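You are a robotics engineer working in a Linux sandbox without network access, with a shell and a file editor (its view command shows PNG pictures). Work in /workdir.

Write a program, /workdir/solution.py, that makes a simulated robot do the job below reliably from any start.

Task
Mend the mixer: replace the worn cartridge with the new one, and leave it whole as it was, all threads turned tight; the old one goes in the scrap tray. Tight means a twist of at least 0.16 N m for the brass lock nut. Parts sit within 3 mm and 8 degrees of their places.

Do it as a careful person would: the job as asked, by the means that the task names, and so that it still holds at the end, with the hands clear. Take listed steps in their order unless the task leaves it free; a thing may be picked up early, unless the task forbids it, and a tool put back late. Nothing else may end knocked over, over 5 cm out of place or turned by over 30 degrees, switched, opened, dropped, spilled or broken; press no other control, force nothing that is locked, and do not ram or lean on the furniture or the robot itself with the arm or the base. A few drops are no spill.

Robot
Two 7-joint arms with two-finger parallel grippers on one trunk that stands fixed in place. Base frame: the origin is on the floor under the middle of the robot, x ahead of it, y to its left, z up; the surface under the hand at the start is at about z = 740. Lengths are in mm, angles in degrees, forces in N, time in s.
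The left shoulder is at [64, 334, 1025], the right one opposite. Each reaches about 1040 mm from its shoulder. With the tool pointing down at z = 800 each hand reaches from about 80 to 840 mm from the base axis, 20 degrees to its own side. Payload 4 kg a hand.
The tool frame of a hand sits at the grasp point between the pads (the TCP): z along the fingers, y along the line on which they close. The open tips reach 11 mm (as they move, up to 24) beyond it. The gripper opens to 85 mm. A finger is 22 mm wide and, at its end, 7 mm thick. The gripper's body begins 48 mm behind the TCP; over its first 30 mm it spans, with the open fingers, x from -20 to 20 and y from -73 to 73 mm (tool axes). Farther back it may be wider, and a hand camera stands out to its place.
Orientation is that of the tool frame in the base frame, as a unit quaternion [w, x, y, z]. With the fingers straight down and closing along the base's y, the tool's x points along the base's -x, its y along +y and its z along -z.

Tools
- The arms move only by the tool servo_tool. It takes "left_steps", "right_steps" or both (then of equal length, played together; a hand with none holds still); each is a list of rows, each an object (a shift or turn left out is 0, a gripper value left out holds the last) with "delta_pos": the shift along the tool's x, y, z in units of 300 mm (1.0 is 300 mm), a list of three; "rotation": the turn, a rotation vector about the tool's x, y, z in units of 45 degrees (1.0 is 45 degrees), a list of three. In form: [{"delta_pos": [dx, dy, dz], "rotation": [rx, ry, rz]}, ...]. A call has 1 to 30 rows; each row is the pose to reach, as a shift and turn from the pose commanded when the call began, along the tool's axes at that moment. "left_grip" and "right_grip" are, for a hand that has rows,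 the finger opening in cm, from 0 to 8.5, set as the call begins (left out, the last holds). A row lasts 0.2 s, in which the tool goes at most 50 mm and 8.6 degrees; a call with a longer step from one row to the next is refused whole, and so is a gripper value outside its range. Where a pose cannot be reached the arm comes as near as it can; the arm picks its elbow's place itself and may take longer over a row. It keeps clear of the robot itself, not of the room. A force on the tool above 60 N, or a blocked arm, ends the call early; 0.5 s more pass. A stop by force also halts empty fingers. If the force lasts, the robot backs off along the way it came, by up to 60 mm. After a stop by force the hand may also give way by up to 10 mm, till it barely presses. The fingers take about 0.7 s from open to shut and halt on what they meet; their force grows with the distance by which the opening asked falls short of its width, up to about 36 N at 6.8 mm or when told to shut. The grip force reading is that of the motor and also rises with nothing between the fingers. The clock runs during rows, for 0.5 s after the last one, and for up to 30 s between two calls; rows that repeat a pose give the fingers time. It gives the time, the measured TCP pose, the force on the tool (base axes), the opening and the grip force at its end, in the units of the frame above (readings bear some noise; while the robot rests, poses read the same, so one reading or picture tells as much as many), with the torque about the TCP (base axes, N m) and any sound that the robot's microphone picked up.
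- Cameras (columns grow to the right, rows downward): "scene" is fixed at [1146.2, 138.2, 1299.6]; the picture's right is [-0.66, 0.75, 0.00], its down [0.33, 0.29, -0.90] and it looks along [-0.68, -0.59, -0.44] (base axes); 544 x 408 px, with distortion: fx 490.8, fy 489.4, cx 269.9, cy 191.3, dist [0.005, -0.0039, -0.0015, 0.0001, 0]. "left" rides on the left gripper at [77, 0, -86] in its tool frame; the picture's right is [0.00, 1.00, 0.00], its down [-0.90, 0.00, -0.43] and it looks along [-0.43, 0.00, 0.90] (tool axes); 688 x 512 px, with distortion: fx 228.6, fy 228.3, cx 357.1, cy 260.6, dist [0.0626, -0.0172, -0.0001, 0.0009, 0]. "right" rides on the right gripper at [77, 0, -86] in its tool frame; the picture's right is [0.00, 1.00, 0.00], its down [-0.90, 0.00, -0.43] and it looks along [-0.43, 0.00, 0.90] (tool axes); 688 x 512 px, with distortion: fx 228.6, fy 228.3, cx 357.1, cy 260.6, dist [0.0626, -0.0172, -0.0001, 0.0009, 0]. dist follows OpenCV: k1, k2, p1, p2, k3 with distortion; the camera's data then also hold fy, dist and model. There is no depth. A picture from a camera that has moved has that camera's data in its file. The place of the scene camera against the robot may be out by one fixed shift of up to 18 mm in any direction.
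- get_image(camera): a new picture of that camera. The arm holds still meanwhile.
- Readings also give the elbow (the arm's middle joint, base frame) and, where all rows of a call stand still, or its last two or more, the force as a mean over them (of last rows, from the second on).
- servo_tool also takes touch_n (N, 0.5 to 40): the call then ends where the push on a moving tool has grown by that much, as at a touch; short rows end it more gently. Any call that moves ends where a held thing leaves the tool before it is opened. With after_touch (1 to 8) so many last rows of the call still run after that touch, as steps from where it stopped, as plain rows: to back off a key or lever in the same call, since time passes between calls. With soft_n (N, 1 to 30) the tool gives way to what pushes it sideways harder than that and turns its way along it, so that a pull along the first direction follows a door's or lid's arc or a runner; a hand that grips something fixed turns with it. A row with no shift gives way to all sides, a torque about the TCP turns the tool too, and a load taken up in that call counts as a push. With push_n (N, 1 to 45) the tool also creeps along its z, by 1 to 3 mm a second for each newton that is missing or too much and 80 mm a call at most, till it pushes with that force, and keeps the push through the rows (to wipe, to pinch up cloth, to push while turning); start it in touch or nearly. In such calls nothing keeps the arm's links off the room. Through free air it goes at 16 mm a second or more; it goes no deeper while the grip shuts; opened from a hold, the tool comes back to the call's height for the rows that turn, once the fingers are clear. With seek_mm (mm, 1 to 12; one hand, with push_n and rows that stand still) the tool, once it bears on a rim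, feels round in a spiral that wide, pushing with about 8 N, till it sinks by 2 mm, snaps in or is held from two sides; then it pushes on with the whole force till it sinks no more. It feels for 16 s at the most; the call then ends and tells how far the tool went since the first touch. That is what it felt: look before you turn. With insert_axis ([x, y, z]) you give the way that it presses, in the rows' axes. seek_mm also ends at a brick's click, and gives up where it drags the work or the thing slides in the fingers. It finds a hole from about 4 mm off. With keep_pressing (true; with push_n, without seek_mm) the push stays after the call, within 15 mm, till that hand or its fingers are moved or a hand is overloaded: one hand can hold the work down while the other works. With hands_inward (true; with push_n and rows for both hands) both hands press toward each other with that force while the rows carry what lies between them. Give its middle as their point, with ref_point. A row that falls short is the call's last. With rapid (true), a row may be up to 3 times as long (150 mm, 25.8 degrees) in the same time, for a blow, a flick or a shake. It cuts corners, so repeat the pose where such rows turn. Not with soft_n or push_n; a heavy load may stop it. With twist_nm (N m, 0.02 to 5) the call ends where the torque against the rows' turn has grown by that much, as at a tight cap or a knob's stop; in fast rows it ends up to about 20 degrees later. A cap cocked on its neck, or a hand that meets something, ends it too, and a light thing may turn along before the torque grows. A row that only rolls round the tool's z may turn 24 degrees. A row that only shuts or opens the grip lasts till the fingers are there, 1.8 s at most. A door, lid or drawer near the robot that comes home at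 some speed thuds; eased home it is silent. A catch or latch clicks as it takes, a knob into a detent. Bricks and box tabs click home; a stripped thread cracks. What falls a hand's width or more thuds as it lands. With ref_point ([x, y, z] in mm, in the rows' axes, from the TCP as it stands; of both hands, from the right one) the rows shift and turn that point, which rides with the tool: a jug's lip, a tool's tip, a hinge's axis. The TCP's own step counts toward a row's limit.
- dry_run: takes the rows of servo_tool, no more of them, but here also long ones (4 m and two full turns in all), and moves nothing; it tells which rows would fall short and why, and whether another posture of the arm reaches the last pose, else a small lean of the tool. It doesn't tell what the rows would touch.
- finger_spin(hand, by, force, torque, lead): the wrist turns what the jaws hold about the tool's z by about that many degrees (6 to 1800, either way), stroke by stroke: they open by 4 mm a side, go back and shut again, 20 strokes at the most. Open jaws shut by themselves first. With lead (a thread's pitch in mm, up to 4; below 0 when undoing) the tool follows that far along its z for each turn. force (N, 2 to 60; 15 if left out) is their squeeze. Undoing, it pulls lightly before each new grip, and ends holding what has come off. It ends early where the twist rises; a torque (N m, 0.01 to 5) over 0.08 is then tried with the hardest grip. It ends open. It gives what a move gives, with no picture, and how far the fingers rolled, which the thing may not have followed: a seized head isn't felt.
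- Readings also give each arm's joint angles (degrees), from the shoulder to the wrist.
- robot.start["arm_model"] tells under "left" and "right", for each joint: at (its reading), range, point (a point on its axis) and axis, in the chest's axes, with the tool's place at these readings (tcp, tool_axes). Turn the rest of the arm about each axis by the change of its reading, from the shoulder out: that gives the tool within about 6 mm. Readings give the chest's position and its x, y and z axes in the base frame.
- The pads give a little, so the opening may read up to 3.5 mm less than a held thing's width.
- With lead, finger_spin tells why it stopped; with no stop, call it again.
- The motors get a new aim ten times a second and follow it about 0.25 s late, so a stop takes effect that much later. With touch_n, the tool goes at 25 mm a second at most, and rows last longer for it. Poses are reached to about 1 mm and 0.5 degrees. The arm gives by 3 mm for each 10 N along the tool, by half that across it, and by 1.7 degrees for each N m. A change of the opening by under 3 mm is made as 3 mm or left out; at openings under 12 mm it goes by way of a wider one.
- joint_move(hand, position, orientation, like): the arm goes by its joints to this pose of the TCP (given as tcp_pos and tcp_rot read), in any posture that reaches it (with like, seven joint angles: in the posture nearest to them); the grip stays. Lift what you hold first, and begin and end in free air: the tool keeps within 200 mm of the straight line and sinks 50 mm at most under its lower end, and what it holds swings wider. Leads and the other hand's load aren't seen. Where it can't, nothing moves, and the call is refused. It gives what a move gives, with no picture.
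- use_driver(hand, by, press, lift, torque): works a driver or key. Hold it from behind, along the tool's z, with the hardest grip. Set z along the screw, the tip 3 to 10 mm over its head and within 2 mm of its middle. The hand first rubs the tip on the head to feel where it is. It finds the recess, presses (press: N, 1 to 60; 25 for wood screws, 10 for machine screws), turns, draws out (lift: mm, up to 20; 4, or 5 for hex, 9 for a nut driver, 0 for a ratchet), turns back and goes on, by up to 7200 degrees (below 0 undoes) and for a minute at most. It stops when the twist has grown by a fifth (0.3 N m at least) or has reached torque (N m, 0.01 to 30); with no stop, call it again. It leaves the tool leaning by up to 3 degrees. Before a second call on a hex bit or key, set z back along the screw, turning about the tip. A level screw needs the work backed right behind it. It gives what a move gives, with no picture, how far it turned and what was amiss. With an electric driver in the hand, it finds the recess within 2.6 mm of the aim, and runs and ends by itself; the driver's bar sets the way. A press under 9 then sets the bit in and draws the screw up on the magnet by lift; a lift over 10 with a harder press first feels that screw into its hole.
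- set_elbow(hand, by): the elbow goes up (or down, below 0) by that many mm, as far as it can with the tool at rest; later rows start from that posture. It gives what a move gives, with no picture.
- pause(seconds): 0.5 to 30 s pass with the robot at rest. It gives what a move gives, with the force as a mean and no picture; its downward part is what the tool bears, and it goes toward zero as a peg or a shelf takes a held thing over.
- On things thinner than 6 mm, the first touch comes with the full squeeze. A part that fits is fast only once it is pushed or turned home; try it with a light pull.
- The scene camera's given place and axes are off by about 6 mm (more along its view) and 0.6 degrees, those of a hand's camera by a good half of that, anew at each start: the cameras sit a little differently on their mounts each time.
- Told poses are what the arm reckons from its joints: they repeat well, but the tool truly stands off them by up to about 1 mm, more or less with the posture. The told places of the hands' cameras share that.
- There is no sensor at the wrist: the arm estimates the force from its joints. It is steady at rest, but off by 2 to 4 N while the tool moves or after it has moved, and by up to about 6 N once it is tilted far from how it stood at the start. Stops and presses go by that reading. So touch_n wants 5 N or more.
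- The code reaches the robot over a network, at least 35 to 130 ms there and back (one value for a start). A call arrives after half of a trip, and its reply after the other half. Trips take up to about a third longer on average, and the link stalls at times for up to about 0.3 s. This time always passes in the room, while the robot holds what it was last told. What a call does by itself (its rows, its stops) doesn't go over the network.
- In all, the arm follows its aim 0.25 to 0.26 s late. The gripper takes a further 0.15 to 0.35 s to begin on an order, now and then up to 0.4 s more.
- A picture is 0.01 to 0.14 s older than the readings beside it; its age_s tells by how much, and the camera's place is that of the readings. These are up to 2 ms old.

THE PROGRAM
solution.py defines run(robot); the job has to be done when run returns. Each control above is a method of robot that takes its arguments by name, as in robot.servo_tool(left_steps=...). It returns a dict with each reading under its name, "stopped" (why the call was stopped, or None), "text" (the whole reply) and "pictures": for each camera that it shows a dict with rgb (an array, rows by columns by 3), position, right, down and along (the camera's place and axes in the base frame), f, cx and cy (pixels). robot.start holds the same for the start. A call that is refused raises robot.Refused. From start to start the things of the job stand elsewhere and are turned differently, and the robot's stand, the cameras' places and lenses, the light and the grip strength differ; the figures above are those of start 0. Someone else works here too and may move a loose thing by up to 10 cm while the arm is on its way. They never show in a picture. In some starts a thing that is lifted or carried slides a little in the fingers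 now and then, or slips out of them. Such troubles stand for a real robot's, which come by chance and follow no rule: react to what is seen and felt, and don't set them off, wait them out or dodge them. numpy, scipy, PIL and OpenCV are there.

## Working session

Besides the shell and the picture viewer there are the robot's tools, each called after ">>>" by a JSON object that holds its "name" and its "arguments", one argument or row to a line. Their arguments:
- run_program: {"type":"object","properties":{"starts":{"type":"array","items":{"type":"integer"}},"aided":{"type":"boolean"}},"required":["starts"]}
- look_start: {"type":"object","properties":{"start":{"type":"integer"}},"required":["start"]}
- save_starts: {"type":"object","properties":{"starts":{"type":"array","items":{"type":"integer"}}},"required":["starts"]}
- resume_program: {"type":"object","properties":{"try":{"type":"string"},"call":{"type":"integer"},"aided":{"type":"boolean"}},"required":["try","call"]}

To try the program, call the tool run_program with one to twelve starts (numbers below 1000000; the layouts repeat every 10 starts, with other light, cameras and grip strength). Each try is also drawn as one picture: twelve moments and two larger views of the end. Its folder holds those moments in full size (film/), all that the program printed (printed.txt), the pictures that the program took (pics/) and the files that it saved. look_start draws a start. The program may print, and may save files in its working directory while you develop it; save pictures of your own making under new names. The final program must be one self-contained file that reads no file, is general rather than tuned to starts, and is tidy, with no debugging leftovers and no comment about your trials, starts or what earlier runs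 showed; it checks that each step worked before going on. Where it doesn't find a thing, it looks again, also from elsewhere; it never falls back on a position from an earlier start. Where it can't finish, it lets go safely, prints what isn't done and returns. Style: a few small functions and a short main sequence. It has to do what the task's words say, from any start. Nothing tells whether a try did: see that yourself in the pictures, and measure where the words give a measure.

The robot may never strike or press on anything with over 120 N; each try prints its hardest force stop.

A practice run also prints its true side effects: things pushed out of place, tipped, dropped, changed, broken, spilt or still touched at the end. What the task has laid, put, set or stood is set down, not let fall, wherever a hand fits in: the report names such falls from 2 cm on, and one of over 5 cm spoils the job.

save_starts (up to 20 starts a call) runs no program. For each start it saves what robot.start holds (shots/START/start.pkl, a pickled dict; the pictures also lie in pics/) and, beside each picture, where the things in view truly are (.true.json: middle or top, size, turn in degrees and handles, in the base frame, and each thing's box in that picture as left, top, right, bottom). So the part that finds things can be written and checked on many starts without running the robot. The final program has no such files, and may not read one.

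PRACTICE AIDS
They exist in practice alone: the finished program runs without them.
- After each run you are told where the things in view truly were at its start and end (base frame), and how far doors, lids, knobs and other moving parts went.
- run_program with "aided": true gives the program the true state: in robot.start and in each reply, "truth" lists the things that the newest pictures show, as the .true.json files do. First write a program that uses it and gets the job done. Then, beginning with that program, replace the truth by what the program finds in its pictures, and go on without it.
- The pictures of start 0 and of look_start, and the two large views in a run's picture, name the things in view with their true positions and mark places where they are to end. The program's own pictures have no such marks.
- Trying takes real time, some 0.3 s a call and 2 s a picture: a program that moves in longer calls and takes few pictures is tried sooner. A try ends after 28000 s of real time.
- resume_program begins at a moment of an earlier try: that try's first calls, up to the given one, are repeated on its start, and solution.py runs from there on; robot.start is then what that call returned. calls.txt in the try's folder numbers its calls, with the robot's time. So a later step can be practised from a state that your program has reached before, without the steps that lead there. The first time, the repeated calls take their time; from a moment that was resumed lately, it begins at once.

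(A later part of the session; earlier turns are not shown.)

>>> {"name": "run_program", "arguments": {
  "starts": [5,7,9,12],
  "aided": true
}}

```text
start 5: the program ran to its end; ended at 471 s after 282 calls; force stops 0; side effects: none; picture: runs/016_start5/film.png
truly, at the start (base frame, mm): new cartridge middle [667.0, -71.0, 796.0], turned -177.0 degrees; tap lever middle [621.0, 118.0, 913.0], turned -90.0 degrees; chrome shroud middle [621.0, 80.0, 877.0], turned -90.0 degrees; scrap tray top [460.0, -76.0, 755.0], turned 96.0 degrees; mixer tap body middle [621.0, 117.0, 809.0], turned -90.0 degrees; scrap tray middle [460.0, -76.0, 763.0], turned -84.0 degrees; blue work board middle [576.0, 110.0, 745.0], turned -90.0 degrees
truly, at the end (base frame, mm): tap lever middle [620.0, 118.0, 913.0], turned -87.0 degrees; chrome shroud middle [621.0, 80.0, 877.0], turned -90.0 degrees; worn cartridge middle [461.0, -76.0, 800.0], turned -90.0 degrees; scrap tray top [460.0, -76.0, 755.0], turned 96.0 degrees; mixer tap body middle [621.0, 117.0, 809.0], turned -90.0 degrees; blue work board middle [576.0, 110.0, 745.0], turned -90.0 degrees; scrap tray middle [460.0, -76.0, 763.0], turned -84.0 degrees; mixer leaflet middle [929.0, 13.0, 873.0], turned -72.0 degrees
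0.0 j4 55.3 j7 53.5 STOP stopped in row 3 (left hand): the held thing left the tool; the commanded pose is now the measured o 
[450.8] move l [620.9  80.4 955.4] yaw 90.3 F [ 0.3 -0.4  0.9] open 69.8 gf 0.0 j4 52.2 j7 54.2  
[451.5] move l [620.8  80.4 955.2] yaw 89.8 F [1.2 0.  0.5] open 69.8 gf 0.0 j4 52.2 j7 54.7  
      look v066_chrome_shroud_on
[452.5] move l [620.7  80.7 957.3] yaw 89.8 F [-0.1  1.4  0.6] open 69.8 gf 0.1 j4 52.0 j7 54.8  
[453.9] move l [501.3  78.5 958.3] yaw 89.8 F [2.4 0.2 0.4] open 64.0 gf 0.1 j4 80.3 j7 45.6  
[455.2] move l [501.6  78.4 821. ] yaw 89.8 F [-0.6  2.4  1.1] open 64.0 gf 0.0 j4 90.4 j7 41.0  
      look v067_tap_lever_over
[457.7] move l [501.3  78.3 777. ] yaw 89.8 F [ 1.  -0.2  2.3] open 64.0 gf 0.1 j4 92.2 j7 39.3  
      look v068_tap_lever_between
[459.7] grip l [501.4  78.  777.5] yaw 89.8 F [1.4 0.4 2.8] open 42.1 gf 25.9 j4 92.4 j7 39.6  
[460.9] move l [501.2  78.  807.2] yaw 89.8 F [ 0.7  1.1 -1.8] open 42.1 gf 25.8 j4 91.6 j7 40.6  
        TRUE tap lever [501.0, 117.0, 793.0] yaw -89.0 tilt 0 [780.0, 806.0]
      look v069_tap_lever_picked
   HELD tap lever picked [-1.2 -0.4 27.2] tilt 0 opening 42.1
[462.6] move l [501.2  78.9 951.8] yaw 89.8 F [ 1.7 -0.3 -2.4] open 42.1 gf 25.8 j4 80.7 j7 46.1  
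[463.9] move l [621.   80.  952.2] yaw 90.2 F [-0.4  1.2 -2.3] open 42.1 gf 25.6 j4 52.8 j7 54.8  
[464.7] move l [621.   80.4 950.1] yaw 90.2 F [ 0.5  1.3 -1.8] open 42.1 gf 25.8 j4 53.3 j7 54.7  
        TRUE tap lever [621.0, 120.0, 936.0] yaw -88.0 tilt 1 [923.0, 950.0]
      look v070_tap_lever_over_tap
   HELD tap lever over_tap [-1.7 -1.3 27.1] tilt 1 opening 42.1
[465.8] move l [619.9  79.1 950. ] yaw 90.2 F [ 2.3  1.3 -1.4] open 42.1 gf 25.9 j4 53.4 j7 54.5  
[468.0] move l [620.7  78.9 928.3] yaw 90.2 F [0.4 0.9 0.7] open 42.1 gf 25.6 j4 55.7 j7 53.4 STOP stopped in row 8 (left hand): the force on the tool changed by as much as was asked; the commanded p 
        TRUE tap lever [620.0, 118.0, 915.0] yaw -88.0 tilt 1 [902.0, 928.0]
      look v071_tap_lever_seated
   SEAT tap lever -0.7995316462954634
[469.3] grip l [619.7  78.9 928.4] yaw 90.2 F [ 0.9  0.8 -0.3] open 62.0 gf 0.1 j4 56.0 j7 53.3  
[470.4] move l [620.1  79.6 955.3] yaw 90.2 F [-0.6  1.5 -1.8] open 62.0 gf 0.1 j4 52.8 j7 54.2  
[471.2] move l [620.3  80.  955.5] yaw 90.2 F [-0.6  1.4 -1.9] open 62.0 gf 0.0 j4 52.7 j7 54.2  
        TRUE tap lever [620.0, 118.0, 913.0] yaw -87.0 tilt 3 [897.0, 928.0]
      look v072_tap_lever_on
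DONE

start 7: the program ran to its end; ended at 199 s after 130 calls; force stops 0; side effects: mixer worn is still touched; picture: runs/016_start7/film.png
truly, at the start (base frame, mm): new cartridge middle [585.0, -61.0, 796.0], turned -37.0 degrees; tap lever middle [621.0, 118.0, 913.0], turned -90.0 degrees; chrome shroud middle [621.0, 80.0, 877.0], turned -90.0 degrees; scrap tray top [572.0, -189.0, 755.0], turned -180.0 degrees; scrap tray middle [572.0, -189.0, 763.0], turned 0.0 degrees; mixer tap body middle [621.0, 117.0, 809.0], turned -90.0 degrees; blue work board middle [576.0, 110.0, 745.0], turned -90.0 degrees
truly, at the end (base frame, mm): new cartridge middle [585.0, -61.0, 796.0], turned -37.0 degrees; thrust ring middle [511.0, 289.0, 755.0], turned -90.0 degrees; tap lever middle [511.0, 78.0, 763.0], turned -90.0 degrees; brass lock nut middle [470.0, -30.0, 772.0], turned 93.0 degrees; chrome shroud middle [501.0, 202.0, 775.0], turned -90.0 degrees; worn cartridge middle [621.0, 80.0, 978.0], turned -90.0 degrees; scrap tray top [572.0, -189.0, 755.0], turned -180.0 degrees; mixer tap body middle [621.0, 117.0, 809.0], turned -90.0 degrees; blue work board middle [576.0, 110.0, 745.0], turned -90.0 degrees; mixer leaflet middle [899.0, 79.0, 873.0], turned -95.0 degrees; scrap tray middle [572.0, -189.0, 763.0], turned 0.0 degrees
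en 54.9 gf 0.0 j4 58.7 j7 72.5  
[173.4] grip l [620.8  80.  908.7] yaw 90.3 F [-0.2  0.5  3.9] open 34.7 gf 31.2 j4 58.7 j7 72.5  
      look v026_thrust_ring_gripped
[175.4] move l [621.   80.6 949.9] yaw 90.3 F [ 0.9 -0.7 -0.4] open 34.7 gf 30.9 j4 54.1 j7 71.8  
        TRUE thrust ring [621.0, 80.0, 929.0] yaw -90.0 tilt 0 [924.0, 933.0]
      look v027_thrust_ring_lifted
   HELD thrust ring lifted [ 0.6 -0.1 25.9] tilt 0 opening 34.7
[176.6] move l [621.   80.5 950.3] yaw 90.3 F [ 0.9 -0.6 -0.5] open 34.7 gf 30.7 j4 54.0 j7 71.8  
[178.6] move l [511.4 290.6 951. ] yaw 90.2 F [ 1.7 -0.5  1.3] open 34.7 gf 30.7 j4 94.1 j7 92.2  
[180.2] move l [511.5 290.1 810.3] yaw 90.2 F [ 1.1 -0.7  1.1] open 34.7 gf 30.9 j4 104.0 j7 96.5  
        TRUE thrust ring [511.0, 290.0, 789.0] yaw -90.0 tilt 0 [785.0, 794.0]
      look v028_thrust_ring_over_spot
   HELD thrust ring over_spot [ 0.1  0.6 25.3] tilt 0 opening 34.7
[183.1] move l [511.4 290.  776.4] yaw 90.2 F [1.  0.5 1.8] open 34.7 gf 30.7 j4 105.2 j7 97.2 STOP stopped in row 11 (left hand): the force on the tool changed by as much as was asked; the commanded  
[184.3] grip l [511.4 290.  776.4] yaw 90.2 F [1.3 0.3 1. ] open 54.9 gf 0.0 j4 105.2 j7 97.2  
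[185.3] move l [511.6 290.2 805.2] yaw 89.7 F [ 0.9  0.3 -1.1] open 54.9 gf 0.0 j4 103.7 j7 96.9  
        TRUE thrust ring [511.0, 289.0, 755.0] yaw -90.0 tilt 0 [751.0, 760.0]
      look v029_thrust_ring_left
[187.3] move l [512.  290.3 957.7] yaw 90.1 F [ 1.4  0.  -0.1] open 54.9 gf 0.0 j4 92.9 j7 91.9  
[189.4] move l [620.6  78.8 957.3] yaw 89.8 F [ 1.5 -0.7 -0.1] open 54.9 gf 0.0 j4 52.7 j7 71.9  
[190.2] move l [620.9  79.8 954.7] yaw 89.7 F [ 2.2 -1.   1. ] open 54.9 gf 0.0 j4 53.3 j7 72.2  
      look v030_worn_cartridge_mounted
[192.4] move l [620.8  79.4 894. ] yaw 89.7 F [1.8 0.9 1.6] open 54.9 gf 0.2 j4 59.8 j7 72.7  
[194.5] grip l [620.8  79.4 894.4] yaw 89.7 F [1.9 0.9 2. ] open 34.7 gf 30.7 j4 59.7 j7 72.7  
      look v031_worn_cartridge_gripped
[196.9] move l [621.3  80.4 950.9] yaw 89.7 F [ 1.  -0.4 -1.5] open 34.7 gf 30.9 j4 54.4 j7 71.8  
        TRUE worn cartridge [621.0, 81.0, 929.0] yaw -90.0 tilt 1 [883.0, 974.0]
      look v032_worn_cartridge_lifted
   HELD worn cartridge lifted [-0.8  0.5 67.9] tilt 1 opening 34.7
STUCK no spot
[198.3] move l [621.7  80.5 999.6] yaw 89.7 F [ 0.2  0.2 -0.3] open 34.7 gf 30.5 j4 47.1 j7 71.0  
        TRUE worn cartridge [621.0, 81.0, 977.0] yaw -90.0 tilt 0 [932.0, 1023.0]
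      look v033_stuck

start 9: the program ran to its end; ended at 443 s after 258 calls; force stops 0; side effects: none; picture: runs/016_start9/film.png
truly, at the start (base frame, mm): new cartridge middle [549.0, -289.0, 796.0], turned -134.0 degrees; tap lever middle [699.0, -320.0, 913.0], turned -135.0 degrees; chrome shroud middle [672.0, -347.0, 877.0], turned -135.0 degrees; scrap tray top [501.0, -448.0, 755.0], turned 41.0 degrees; scrap tray middle [501.0, -448.0, 763.0], turned -139.0 degrees; red tea towel middle [414.0, -882.0, 765.0], its own corners [[504.0, -995.0, 741.0], [457.0, -835.0, 743.0], [289.0, -869.0, 741.0], [374.0, -943.0, 741.0]], 21% lying open; blue work board middle [662.0, -294.0, 745.0], turned -135.0 degrees
truly, at the end (base frame, mm): new cartridge middle [672.0, -347.0, 872.0], turned -134.0 degrees; tap lever middle [700.0, -320.0, 913.0], turned -136.0 degrees; chrome shroud middle [672.0, -347.0, 877.0], turned -135.0 degrees; worn cartridge middle [500.0, -448.0, 800.0], turned -135.0 degrees; scrap tray top [500.0, -448.0, 755.0], turned 41.0 degrees; mixer tap body middle [698.0, -321.0, 809.0], turned -135.0 degrees; blue work board middle [662.0, -294.0, 745.0], turned -135.0 degrees; scrap tray middle [500.0, -448.0, 763.0], turned -139.0 degrees; mixer leaflet middle [898.0, -493.0, 873.0], turned -133.0 degrees
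pose is now the measured  
[422.1] move r [ 672.7 -347.7  955.3] yaw 44.7 F [-0.5  0.  -1.5] open 69.9 gf 0.0 j4 54.8 j7 -116.1  
[422.9] move r [ 672.7 -347.7  955.4] yaw 44.7 F [-0.5  0.1 -1.3] open 69.9 gf 0.2 j4 54.8 j7 -116.1  
      look v061_chrome_shroud_on
[423.9] move r [ 672.9 -347.5  957.9] yaw 45.3 F [-0.2  0.8 -2. ] open 69.9 gf 0.1 j4 54.3 j7 -115.6  
[425.3] move r [ 636.3 -212.8  958.7] yaw 44.9 F [ 0.8 -0.8 -0.3] open 63.9 gf 0.1 j4 61.7 j7 -127.7  
[426.6] move r [ 636.  -212.5  821.8] yaw 45.0 F [ 0.  -0.2 -0.2] open 63.9 gf 0.1 j4 73.0 j7 -122.3  
      look v062_tap_lever_over
[429.2] move r [ 635.8 -212.4  776.8] yaw 45.0 F [-0.8  0.1  0.1] open 63.9 gf 0.0 j4 74.7 j7 -120.9  
      look v063_tap_lever_between
[431.2] grip r [ 635.7 -212.5  776.7] yaw 44.9 F [-0.9  0.4 -0.1] open 42.0 gf 43.1 j4 74.8 j7 -121.0  
[432.4] move r [ 635.8 -212.2  807. ] yaw 44.9 F [-0.2  0.1 -1.1] open 42.0 gf 43.2 j4 73.7 j7 -122.1  
        TRUE tap lever [664.0, -185.0, 794.0] yaw -136.0 tilt 0 [781.0, 806.0]
      look v064_tap_lever_picked
   HELD tap lever picked [-1.3 -0.1 26. ] tilt 0 opening 42.0
[434.1] move r [ 635.7 -212.4  951.3] yaw 44.9 F [ 0.1  0.4 -1. ] open 42.0 gf 42.8 j4 62.6 j7 -127.5  
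[435.5] move r [ 672.  -347.4  951.4] yaw 45.0 F [-0.3  0.5 -0.7] open 42.0 gf 43.5 j4 55.7 j7 -115.5  
[436.3] move r [ 672.1 -347.2  949.6] yaw 45.0 F [-0.7  0.5  0.1] open 42.0 gf 43.7 j4 55.9 j7 -115.5  
        TRUE tap lever [700.0, -320.0, 936.0] yaw -136.0 tilt 0 [924.0, 949.0]
      look v065_tap_lever_over_tap
   HELD tap lever over_tap [-0.9  0.2 25.6] tilt 0 opening 42.0
[437.5] move r [ 672.  -347.2  949.9] yaw 44.9 F [-0.6  0.6  0. ] open 42.0 gf 43.3 j4 55.9 j7 -115.5  
[439.8] move r [ 671.9 -347.4  927.7] yaw 45.0 F [-0.7  0.   0.9] open 42.0 gf 43.7 j4 58.1 j7 -114.9 STOP stopped in row 7 (right hand): the force on the tool changed by as much as was asked; the commanded  
        TRUE tap lever [700.0, -320.0, 915.0] yaw -136.0 tilt 0 [902.0, 927.0]
      look v066_tap_lever_seated
   SEAT tap lever 0.09688752772217413
[441.3] grip r [ 671.9 -347.5  927.7] yaw 45.0 F [-0.4  0.   0.4] open 62.1 gf 0.0 j4 58.1 j7 -114.9  
[442.4] move r [ 671.5 -347.5  954.9] yaw 45.0 F [ 0.4  0.  -0.6] open 62.1 gf 0.1 j4 55.1 j7 -115.9  
[443.2] move r [ 671.5 -347.1  954.9] yaw 45.0 F [ 0.3  0.1 -0.6] open 62.1 gf 0.0 j4 55.0 j7 -115.9  
        TRUE tap lever [700.0, -320.0, 913.0] yaw -136.0 tilt 3 [897.0, 928.0]
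      look v067_tap_lever_on
DONE

start 12: the program ran to its end; ended at 429 s after 259 calls; force stops 0; side effects: mixer worn was dropped, not set down; picture: runs/016_start12/film.png
truly, at the start (base frame, mm): new cartridge middle [397.0, -87.0, 796.0], turned -63.0 degrees; tap lever middle [521.0, 218.0, 913.0], turned -90.0 degrees; chrome shroud middle [521.0, 180.0, 877.0], turned -90.0 degrees; scrap tray top [496.0, -120.0, 755.0], turned 90.0 degrees; mixer tap body middle [521.0, 217.0, 809.0], turned -90.0 degrees; blue work board middle [476.0, 210.0, 745.0], turned -90.0 degrees; scrap tray middle [496.0, -120.0, 763.0], turned -90.0 degrees
truly, at the end (base frame, mm): new cartridge middle [397.0, -87.0, 796.0], turned -63.0 degrees; tap lever middle [521.0, 218.0, 914.0], turned -89.0 degrees; chrome shroud middle [521.0, 180.0, 877.0], turned -89.0 degrees; worn cartridge middle [666.0, 511.0, 758.0], turned -19.0 degrees; scrap tray top [496.0, -120.0, 755.0], turned 90.0 degrees; mixer tap body middle [521.0, 217.0, 809.0], turned -90.0 degrees; blue work board middle [476.0, 210.0, 745.0], turned -90.0 degrees; mixer leaflet middle [760.0, 119.0, 873.0], turned -85.0 degrees; scrap tray middle [496.0, -120.0, 763.0], turned -90.0 degrees
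.2 F [-1.8  3.6 32.9] open 26.7 gf 8.0 j4 91.0 j7 23.1  ['heard: snap']
      look v060_pressed
[406.0] move l [521.6 179.8 948.4] yaw 90.2 F [-0.8  1.3  0.4] open 28.4 gf 0.1 j4 88.3 j7 25.0  
[407.4] move l [521.3 179.7 955.1] yaw 90.2 F [-0.3  0.5 -0.4] open 69.9 gf 0.1 j4 88.0 j7 24.9  
[408.1] move l [521.3 179.7 955.1] yaw 90.2 F [-0.3  0.5 -0.4] open 69.9 gf 0.0 j4 88.0 j7 24.9  
      look v061_chrome_shroud_on
[409.0] move l [521.  180.1 958. ] yaw 90.2 F [ 2.5 -0.2  0.2] open 69.9 gf 0.1 j4 87.8 j7 25.1  
[410.4] move l [411.8 140.4 958. ] yaw 90.2 F [ 1.4  0.4 -0.1] open 64.1 gf 0.1 j4 104.3 j7 8.1  
[412.0] move l [412.4 140.4 820.7] yaw 89.7 F [1.1 1.1 0.1] open 64.1 gf 0.0 j4 114.9 j7 -0.1  
      look v062_tap_lever_over
[414.5] move l [412.1 140.4 776.3] yaw 89.7 F [ 1.3  0.1 -1.7] open 64.1 gf 0.0 j4 116.7 j7 -3.2  
      look v063_tap_lever_between
[416.5] grip l [412.3 140.5 776.8] yaw 89.7 F [ 0.   0.  -1.6] open 42.0 gf 34.8 j4 116.7 j7 -3.3  
[417.8] move l [412.7 139.8 807.1] yaw 89.7 F [-0.7  0.5 -0.2] open 42.0 gf 34.8 j4 115.5 j7 -1.2  
        TRUE tap lever [413.0, 178.0, 794.0] yaw -89.0 tilt 0 [781.0, 806.0]
      look v064_tap_lever_picked
   HELD tap lever picked [-0.2 -1.  26.1] tilt 0 opening 42.0
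[419.5] move l [412.1 140.  952.2] yaw 89.7 F [ 1.5  0.5 -0.7] open 42.0 gf 34.5 j4 104.6 j7 8.5  
[421.0] move l [521.1 180.5 951.2] yaw 90.1 F [-0.1  1.7  0.9] open 42.0 gf 34.6 j4 88.4 j7 25.2  
[421.8] move l [521.2 180.5 950.1] yaw 90.1 F [ 1.3  0.1 -0.4] open 42.0 gf 34.8 j4 88.6 j7 25.1  
        TRUE tap lever [521.0, 219.0, 937.0] yaw -89.0 tilt 0 [924.0, 950.0]
      look v065_tap_lever_over_tap
   HELD tap lever over_tap [-0.5 -0.4 26.1] tilt 0 opening 42.0
[423.0] move l [520.8 179.5 950.1] yaw 90.1 F [1.3 0.8 0.1] open 42.0 gf 34.3 j4 88.6 j7 25.0  
[425.5] move l [520.5 179.1 926.5] yaw 90.1 F [ 0.1 -0.6  0.1] open 42.0 gf 34.5 j4 90.9 j7 23.8 STOP stopped in row 8 (left hand): the force on the tool changed by as much as was asked; the commanded p 
        TRUE tap lever [521.0, 218.0, 913.0] yaw -89.0 tilt 0 [901.0, 926.0]
      look v066_tap_lever_seated
   SEAT tap lever -1.6012060985635799
[427.0] grip l [520.5 179.1 926.5] yaw 90.1 F [ 0.1 -0.6 -0.3] open 62.1 gf 0.1 j4 90.9 j7 23.8  
[427.9] move l [521.5 179.9 955. ] yaw 90.0 F [ 0.5  1.6 -0.6] open 62.1 gf 0.0 j4 87.6 j7 25.8  
[428.8] move l [521.4 179.9 955.1] yaw 90.0 F [ 0.4  1.7 -0.6] open 62.1 gf 0.1 j4 87.5 j7 25.8  
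      look v067_tap_lever_on
DONE
```

```bash
cd /workdir; for d in runs/016*; do echo == $d; grep -E "HELD|MOVED|STUCK|SEAT|heard|TOUCH|spin|DONE|reach|press|main" $d/printed.txt | cut -c1-200; done
```

```text
== runs/016_start12
main left
[32.5] TOUCH lever l [521.4 179.7 950. ] yaw 90.0 F [-0.7 -0.3  1.6] open 0.0 gf 28.0 j4 88.3 j7 24.3 STOP stopped in row 7 (left hand): the force on the tool changed by as much as was asked; the comm
   HELD tap lever lifted [-0.8 -1.3 31.4] tilt 3 opening 42.0
   HELD tap lever over_spot [-0.1 -1.1 30.6] tilt 3 opening 42.0
[57.1] TOUCH shroud l [521.4 180.5 924. ] yaw 90.0 F [0.4 0.4 2.4] open 28.1 gf 0.0 j4 90.9 j7 23.4 STOP stopped in row 5 (left hand): the force on the tool changed by as much as was asked; the comman
[67.2] move l [520.9 180.4 964.4] yaw 89.9 F [-0.4  1.3 -0.8] open 52.8 gf 35.0 j4 87.2 j7 25.2  ['heard: pop']
   HELD chrome shroud lifted [-0.6 -1.  40.4] tilt 0 opening 52.8
[70.1] move l [521.8  50.2 966.4] yaw 90.3 F [ 1.2  0.8 -0.6] open 52.8 gf 34.9 j4 74.8 j7 20.9  ['left hand out of reach, approached as far as the arm can: row 5 (row 5: joint 1 at its end (1 is at t
   HELD chrome shroud over_spot [-0.2 -1.3 39.8] tilt 0 opening 52.8
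   HELD brass lock nut lifted [ 1.6  1.4 37.1] tilt 0 opening 47.6
   HELD brass lock nut over_spot [ 1.6 -1.4 37.7] tilt 0 opening 47.6
   HELD thrust ring lifted [-0.2 -1.3 24.5] tilt 0 opening 34.8
   HELD thrust ring over_spot [ 0.1 -1.6 25.5] tilt 0 opening 34.8
   HELD worn cartridge lifted [ 0.2 -1.4 66.9] tilt 0 opening 34.8
[196.7] move l [511.   51.1 983.5] yaw 90.3 F [1.6 0.4 1. ] open 34.8 gf 34.2 j4 74.7 j7 18.9  ['left hand out of reach, approached as far as the arm can: row 4 (row 4: joint 1 at its end (1 is at the
   HELD worn cartridge tray [ 0.1 -1.1 66.6] tilt 0 opening 34.8
[204.4] move l [506.9  46.4 958. ] yaw 90.2 F [0.5 0.9 0.8] open 57.7 gf 0.2 j4 77.5 j7 17.4  ['left hand out of reach, approached as far as the arm can: row 1 (row 1: joint 1 at its end (1 is at the 
   HELD new cartridge picked [132.4 110.8 119.9] tilt 0 opening 34.8
   HELD new cartridge over_tap [267.9 124.8 197.8] tilt 0 opening 34.8
   SEAT new cartridge -137.08846609749867
[224.7] grip l [644.4 446.9 887.7] yaw 90.2 F [0.5 0.  0.8] open 55.7 gf 0.1 j4 67.5 j7 63.5  ['heard: thud']
   HELD thrust ring picked [-0.2 -1.4 24.4] tilt 0 opening 34.8
   HELD thrust ring over_tap [ 0.1 -1.1 23.9] tilt 0 opening 34.8
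   SEAT thrust ring -4.700470141042274
   HELD brass lock nut picked [-0.9 -1.7 38.5] tilt 0 opening 47.6
   HELD brass lock nut over_tap [-0.7  0.9 38.2] tilt 1 opening 47.6
   SEAT brass lock nut 8.09784513319903
[360.1] spin l [519.9 180.3 892.8] yaw 113.5 F [ 2.   0.5 -1.5] open 70.5 gf 0.1 j4 93.9 j7 4.0 STOP the twist at the wrist rose to the torque asked for ['fingers rolled: 252.0', 'strokes: 4', 'stoppe
[372.5] spin l [519.8 180.7 893. ] yaw 110.0 F [-0.7  1.2  1.1] open 69.9 gf 0.1 j4 93.9 j7 7.2 STOP the twist at the wrist rose to the torque asked for ['fingers rolled: 1.0', 'strokes: 2', 'stopped:
   HELD chrome shroud picked [-0.5 -1.2 40. ] tilt 0 opening 52.8
   HELD chrome shroud over_tap [-0.4 -1.2 40.9] tilt 0 opening 52.8
   SEAT chrome shroud 0.8032737755852395
[404.2] press l [521.1 179.8 923.7] yaw 90.2 F [-1.8  3.6 32.9] open 26.7 gf 8.0 j4 91.0 j7 23.1  ['heard: snap']
      look v060_pressed
   HELD tap lever picked [-0.2 -1.  26.1] tilt 0 opening 42.0
   HELD tap lever over_tap [-0.5 -0.4 26.1] tilt 0 opening 42.0
   SEAT tap lever -1.6012060985635799
DONE
== runs/016_start5
main left
[31.4] TOUCH lever l [621.1  79.7 949.6] yaw 90.2 F [-0.6  1.   1.7] open 0.0 gf 20.8 j4 53.9 j7 57.4 STOP stopped in row 8 (left hand): the force on the tool changed by as much as was asked; the comm
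   HELD tap lever lifted [-0.3 -1.5 31.4] tilt 3 opening 42.1
   HELD tap lever over_spot [-0.3 -0.8 30.8] tilt 3 opening 42.1
[55.4] TOUCH shroud l [620.3  80.1 923.8] yaw 89.7 F [1.7 0.6 2.4] open 28.5 gf 0.5 j4 56.6 j7 57.6 STOP stopped in row 6 (left hand): the force on the tool changed by as much as was asked; the comman
[65.3] move l [620.9  79.9 964.3] yaw 90.2 F [ 1.4 -0.2 -2.6] open 52.6 gf 25.8 j4 51.9 j7 58.0  ['heard: pop']
   HELD chrome shroud lifted [-0.2 -0.9 40.3] tilt 0 opening 52.6
   HELD chrome shroud over_spot [-0.5 -1.  40.9] tilt 0 opening 52.6
   HELD brass lock nut lifted [ 0.4  1.2 38. ] tilt 0 opening 46.8
   HELD brass lock nut over_spot [-0.2 -1.1 43.8] tilt 0 opening 46.8
   HELD thrust ring lifted [ 0.8 -0.6 25.2] tilt 0 opening 34.7
   HELD thrust ring over_spot [ 0.7 -0.  25.8] tilt 0 opening 34.7
   HELD worn cartridge lifted [ 0.  -0.8 68.2] tilt 0 opening 34.7
   HELD worn cartridge tray [ 0.  -1.1 68. ] tilt 0 opening 34.7
   HELD new cartridge picked [ 1.   0.6 67.4] tilt 1 opening 34.7
   HELD new cartridge over_spot [ 0.4  1.3 66.5] tilt 1 opening 34.7
   HELD new cartridge picked [ 0.3 -0.9 68.2] tilt 2 opening 35.1
   HELD new cartridge over_tap [-0.4 -0.3 68.7] tilt 2 opening 35.1
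   SEAT new cartridge -0.6011411400597808
   HELD thrust ring picked [-0.3 -1.3 24.3] tilt 0 opening 34.7
   HELD thrust ring over_tap [ 0.7 -0.7 24.7] tilt 0 opening 34.7
   SEAT thrust ring -0.49995338606242967
   HELD brass lock nut picked [ 0.3 -1.  38.7] tilt 0 opening 46.8
   HELD brass lock nut over_tap [ 1.5  0.8 37.5] tilt 0 opening 46.8
   SEAT brass lock nut 8.501764034409007
[400.5] spin l [619.6  79.8 892.3] yaw 157.2 F [0.9 1.3 0.1] open 71.4 gf 0.0 j4 60.2 j7 -9.4 STOP the twist at the wrist rose to the torque asked for ['fingers rolled: 259.0', 'strokes: 4', 'stopped:
[412.9] spin l [619.7  80.  892.5] yaw 151.8 F [ 1.8  0.1 -0.5] open 71.4 gf 0.0 j4 60.2 j7 -4.3 STOP the twist at the wrist rose to the torque asked for ['fingers rolled: 1.0', 'strokes: 2', 'stopped
   HELD chrome shroud picked [ 0.5 -1.2 40.2] tilt 0 opening 52.6
   HELD chrome shroud over_tap [ 0.7 -1.2 40.5] tilt 0 opening 52.6
   SEAT chrome shroud 0.5964817515620098
[448.2] press l [618.7  80.1 923.9] yaw 90.1 F [-8.1  5.2 33.3] open 22.2 gf 2.2 j4 57.1 j7 53.1  ['heard: snap']
      look v065_pressed
   HELD tap lever picked [-1.2 -0.4 27.2] tilt 0 opening 42.1
   HELD tap lever over_tap [-1.7 -1.3 27.1] tilt 1 opening 42.1
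   SEAT tap lever -0.7995316462954634
DONE
== runs/016_start7
main left
[32.5] TOUCH lever l [621.2  79.7 951.3] yaw 90.0 F [0.6 0.7 1.5] open 0.0 gf 20.8 j4 52.6 j7 56.6 STOP stopped in row 7 (left hand): the force on the tool changed by as much as was asked; the command
   HELD tap lever lifted [ 0.  -0.  31.7] tilt 3 opening 41.9
   HELD tap lever over_spot [-0.4  0.5 30.9] tilt 3 opening 41.9
[57.4] TOUCH shroud l [621.2  80.4 925.2] yaw 90.0 F [1.1 0.3 2.5] open 27.9 gf 0.2 j4 56.1 j7 56.2 STOP stopped in row 5 (left hand): the force on the tool changed by as much as was asked; the comman
[65.3] grip l [620.8  79.6 893.3] yaw 90.0 F [2.  0.5 0.8] open 52.7 gf 30.8 j4 59.6 j7 55.8  ['heard: pop']
   HELD chrome shroud lifted [-0.4  0.2 40.4] tilt 0 opening 52.7
   HELD chrome shroud over_spot [-0.5  0.6 39.8] tilt 0 opening 52.7
   HELD brass lock nut lifted [ 0.5  0.2 37.7] tilt 0 opening 47.7
   HELD brass lock nut over_spot [ 0.2  1.3 37.3] tilt 0 opening 47.7
   HELD thrust ring lifted [ 0.6 -0.1 25.9] tilt 0 opening 34.7
   HELD thrust ring over_spot [ 0.1  0.6 25.3] tilt 0 opening 34.7
   HELD worn cartridge lifted [-0.8  0.5 67.9] tilt 1 opening 34.7
STUCK no spot
== runs/016_start9
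main right
[31.1] TOUCH lever r [ 672.4 -347.5  950.6] yaw 45.2 F [-2.2  0.7  1.1] open 0.0 gf 33.6 j4 54.5 j7 -127.8 STOP stopped in row 7 (right hand): the force on the tool changed by as much as was asked; th
   HELD tap lever lifted [-0.9 -0.6 30.6] tilt 3 opening 42.0
   HELD tap lever over_spot [-0.9  0.2 31.4] tilt 3 opening 42.0
[55.8] TOUCH shroud r [ 671.3 -347.4  924.6] yaw 44.9 F [-0.2  1.1  2. ] open 27.9 gf 0.4 j4 57.8 j7 -127.7 STOP stopped in row 6 (right hand): the force on the tool changed by as much as was asked; t
[65.8] move r [ 672.2 -347.6  964.5] yaw 44.9 F [ 0.3 -0.2 -1.7] open 52.8 gf 43.3 j4 53.1 j7 -127.7  ['heard: pop']
   HELD chrome shroud lifted [-0.1 -0.9 40.5] tilt 0 opening 52.8
   HELD chrome shroud over_spot [-0.2  0.7 39.7] tilt 0 opening 52.8
   HELD brass lock nut lifted [-1.  -0.9 37.2] tilt 0 opening 47.7
   HELD brass lock nut over_spot [-0.4  0.2 37.4] tilt 0 opening 47.7
   HELD thrust ring lifted [-0.4 -0.5 25.9] tilt 0 opening 34.8
   HELD thrust ring over_spot [-0.7 -0.2 24.8] tilt 0 opening 34.8
   HELD worn cartridge lifted [ 0.3 -0.2 67.2] tilt 0 opening 34.8
   HELD worn cartridge tray [-0.1  0.  66.8] tilt 0 opening 34.8
   HELD new cartridge picked [ 0.1 -0.8 67.8] tilt 1 opening 34.8
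   HELD new cartridge over_tap [ 0.  -0.4 67.7] tilt 1 opening 34.8
   SEAT new cartridge 0.0
   HELD thrust ring picked [-0.2  0.4 24.8] tilt 0 opening 34.8
   HELD thrust ring over_tap [ 0.1  0.1 24.7] tilt 0 opening 34.8
   SEAT thrust ring -0.10000000000002274
   HELD brass lock nut picked [ 0.6 -0.1 38.2] tilt 0 opening 47.7
   HELD brass lock nut over_tap [-0.6 -1.3 37.7] tilt 0 opening 47.7
   SEAT brass lock nut 8.205136175562416
[369.0] spin r [ 673.3 -346.4  891. ] yaw -173.2 F [-0.7 -0.2  0.1] open 70.8 gf 0.0 j4 59.8 j7 16.1 STOP the twist at the wrist rose to the torque asked for ['fingers rolled: 259.0', 'strokes: 4', 's
[382.1] spin r [ 673.7 -346.5  891.3] yaw -179.8 F [ 0.2  0.6 -0.3] open 70.5 gf 0.1 j4 59.7 j7 10.2 STOP the twist at the wrist rose to the torque asked for ['fingers rolled: 1.0', 'strokes: 2', 'sto
   HELD chrome shroud picked [ 0.4  0.4 39.7] tilt 0 opening 52.8
   HELD chrome shroud over_tap [ 0.7  0.1 40.3] tilt 1 opening 52.8
   SEAT chrome shroud 0.9028827440602072
[419.5] press r [ 672.7 -347.7  924.5] yaw 44.7 F [-6.7 -0.6 32.4] open 28.5 gf 4.2 j4 58.9 j7 -114.4  ['heard: snap']
      look v060_pressed
   HELD tap lever picked [-1.3 -0.1 26. ] tilt 0 opening 42.0
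   HELD tap lever over_tap [-0.9  0.2 25.6] tilt 0 opening 42.0
   SEAT tap lever 0.09688752772217413
DONE
```

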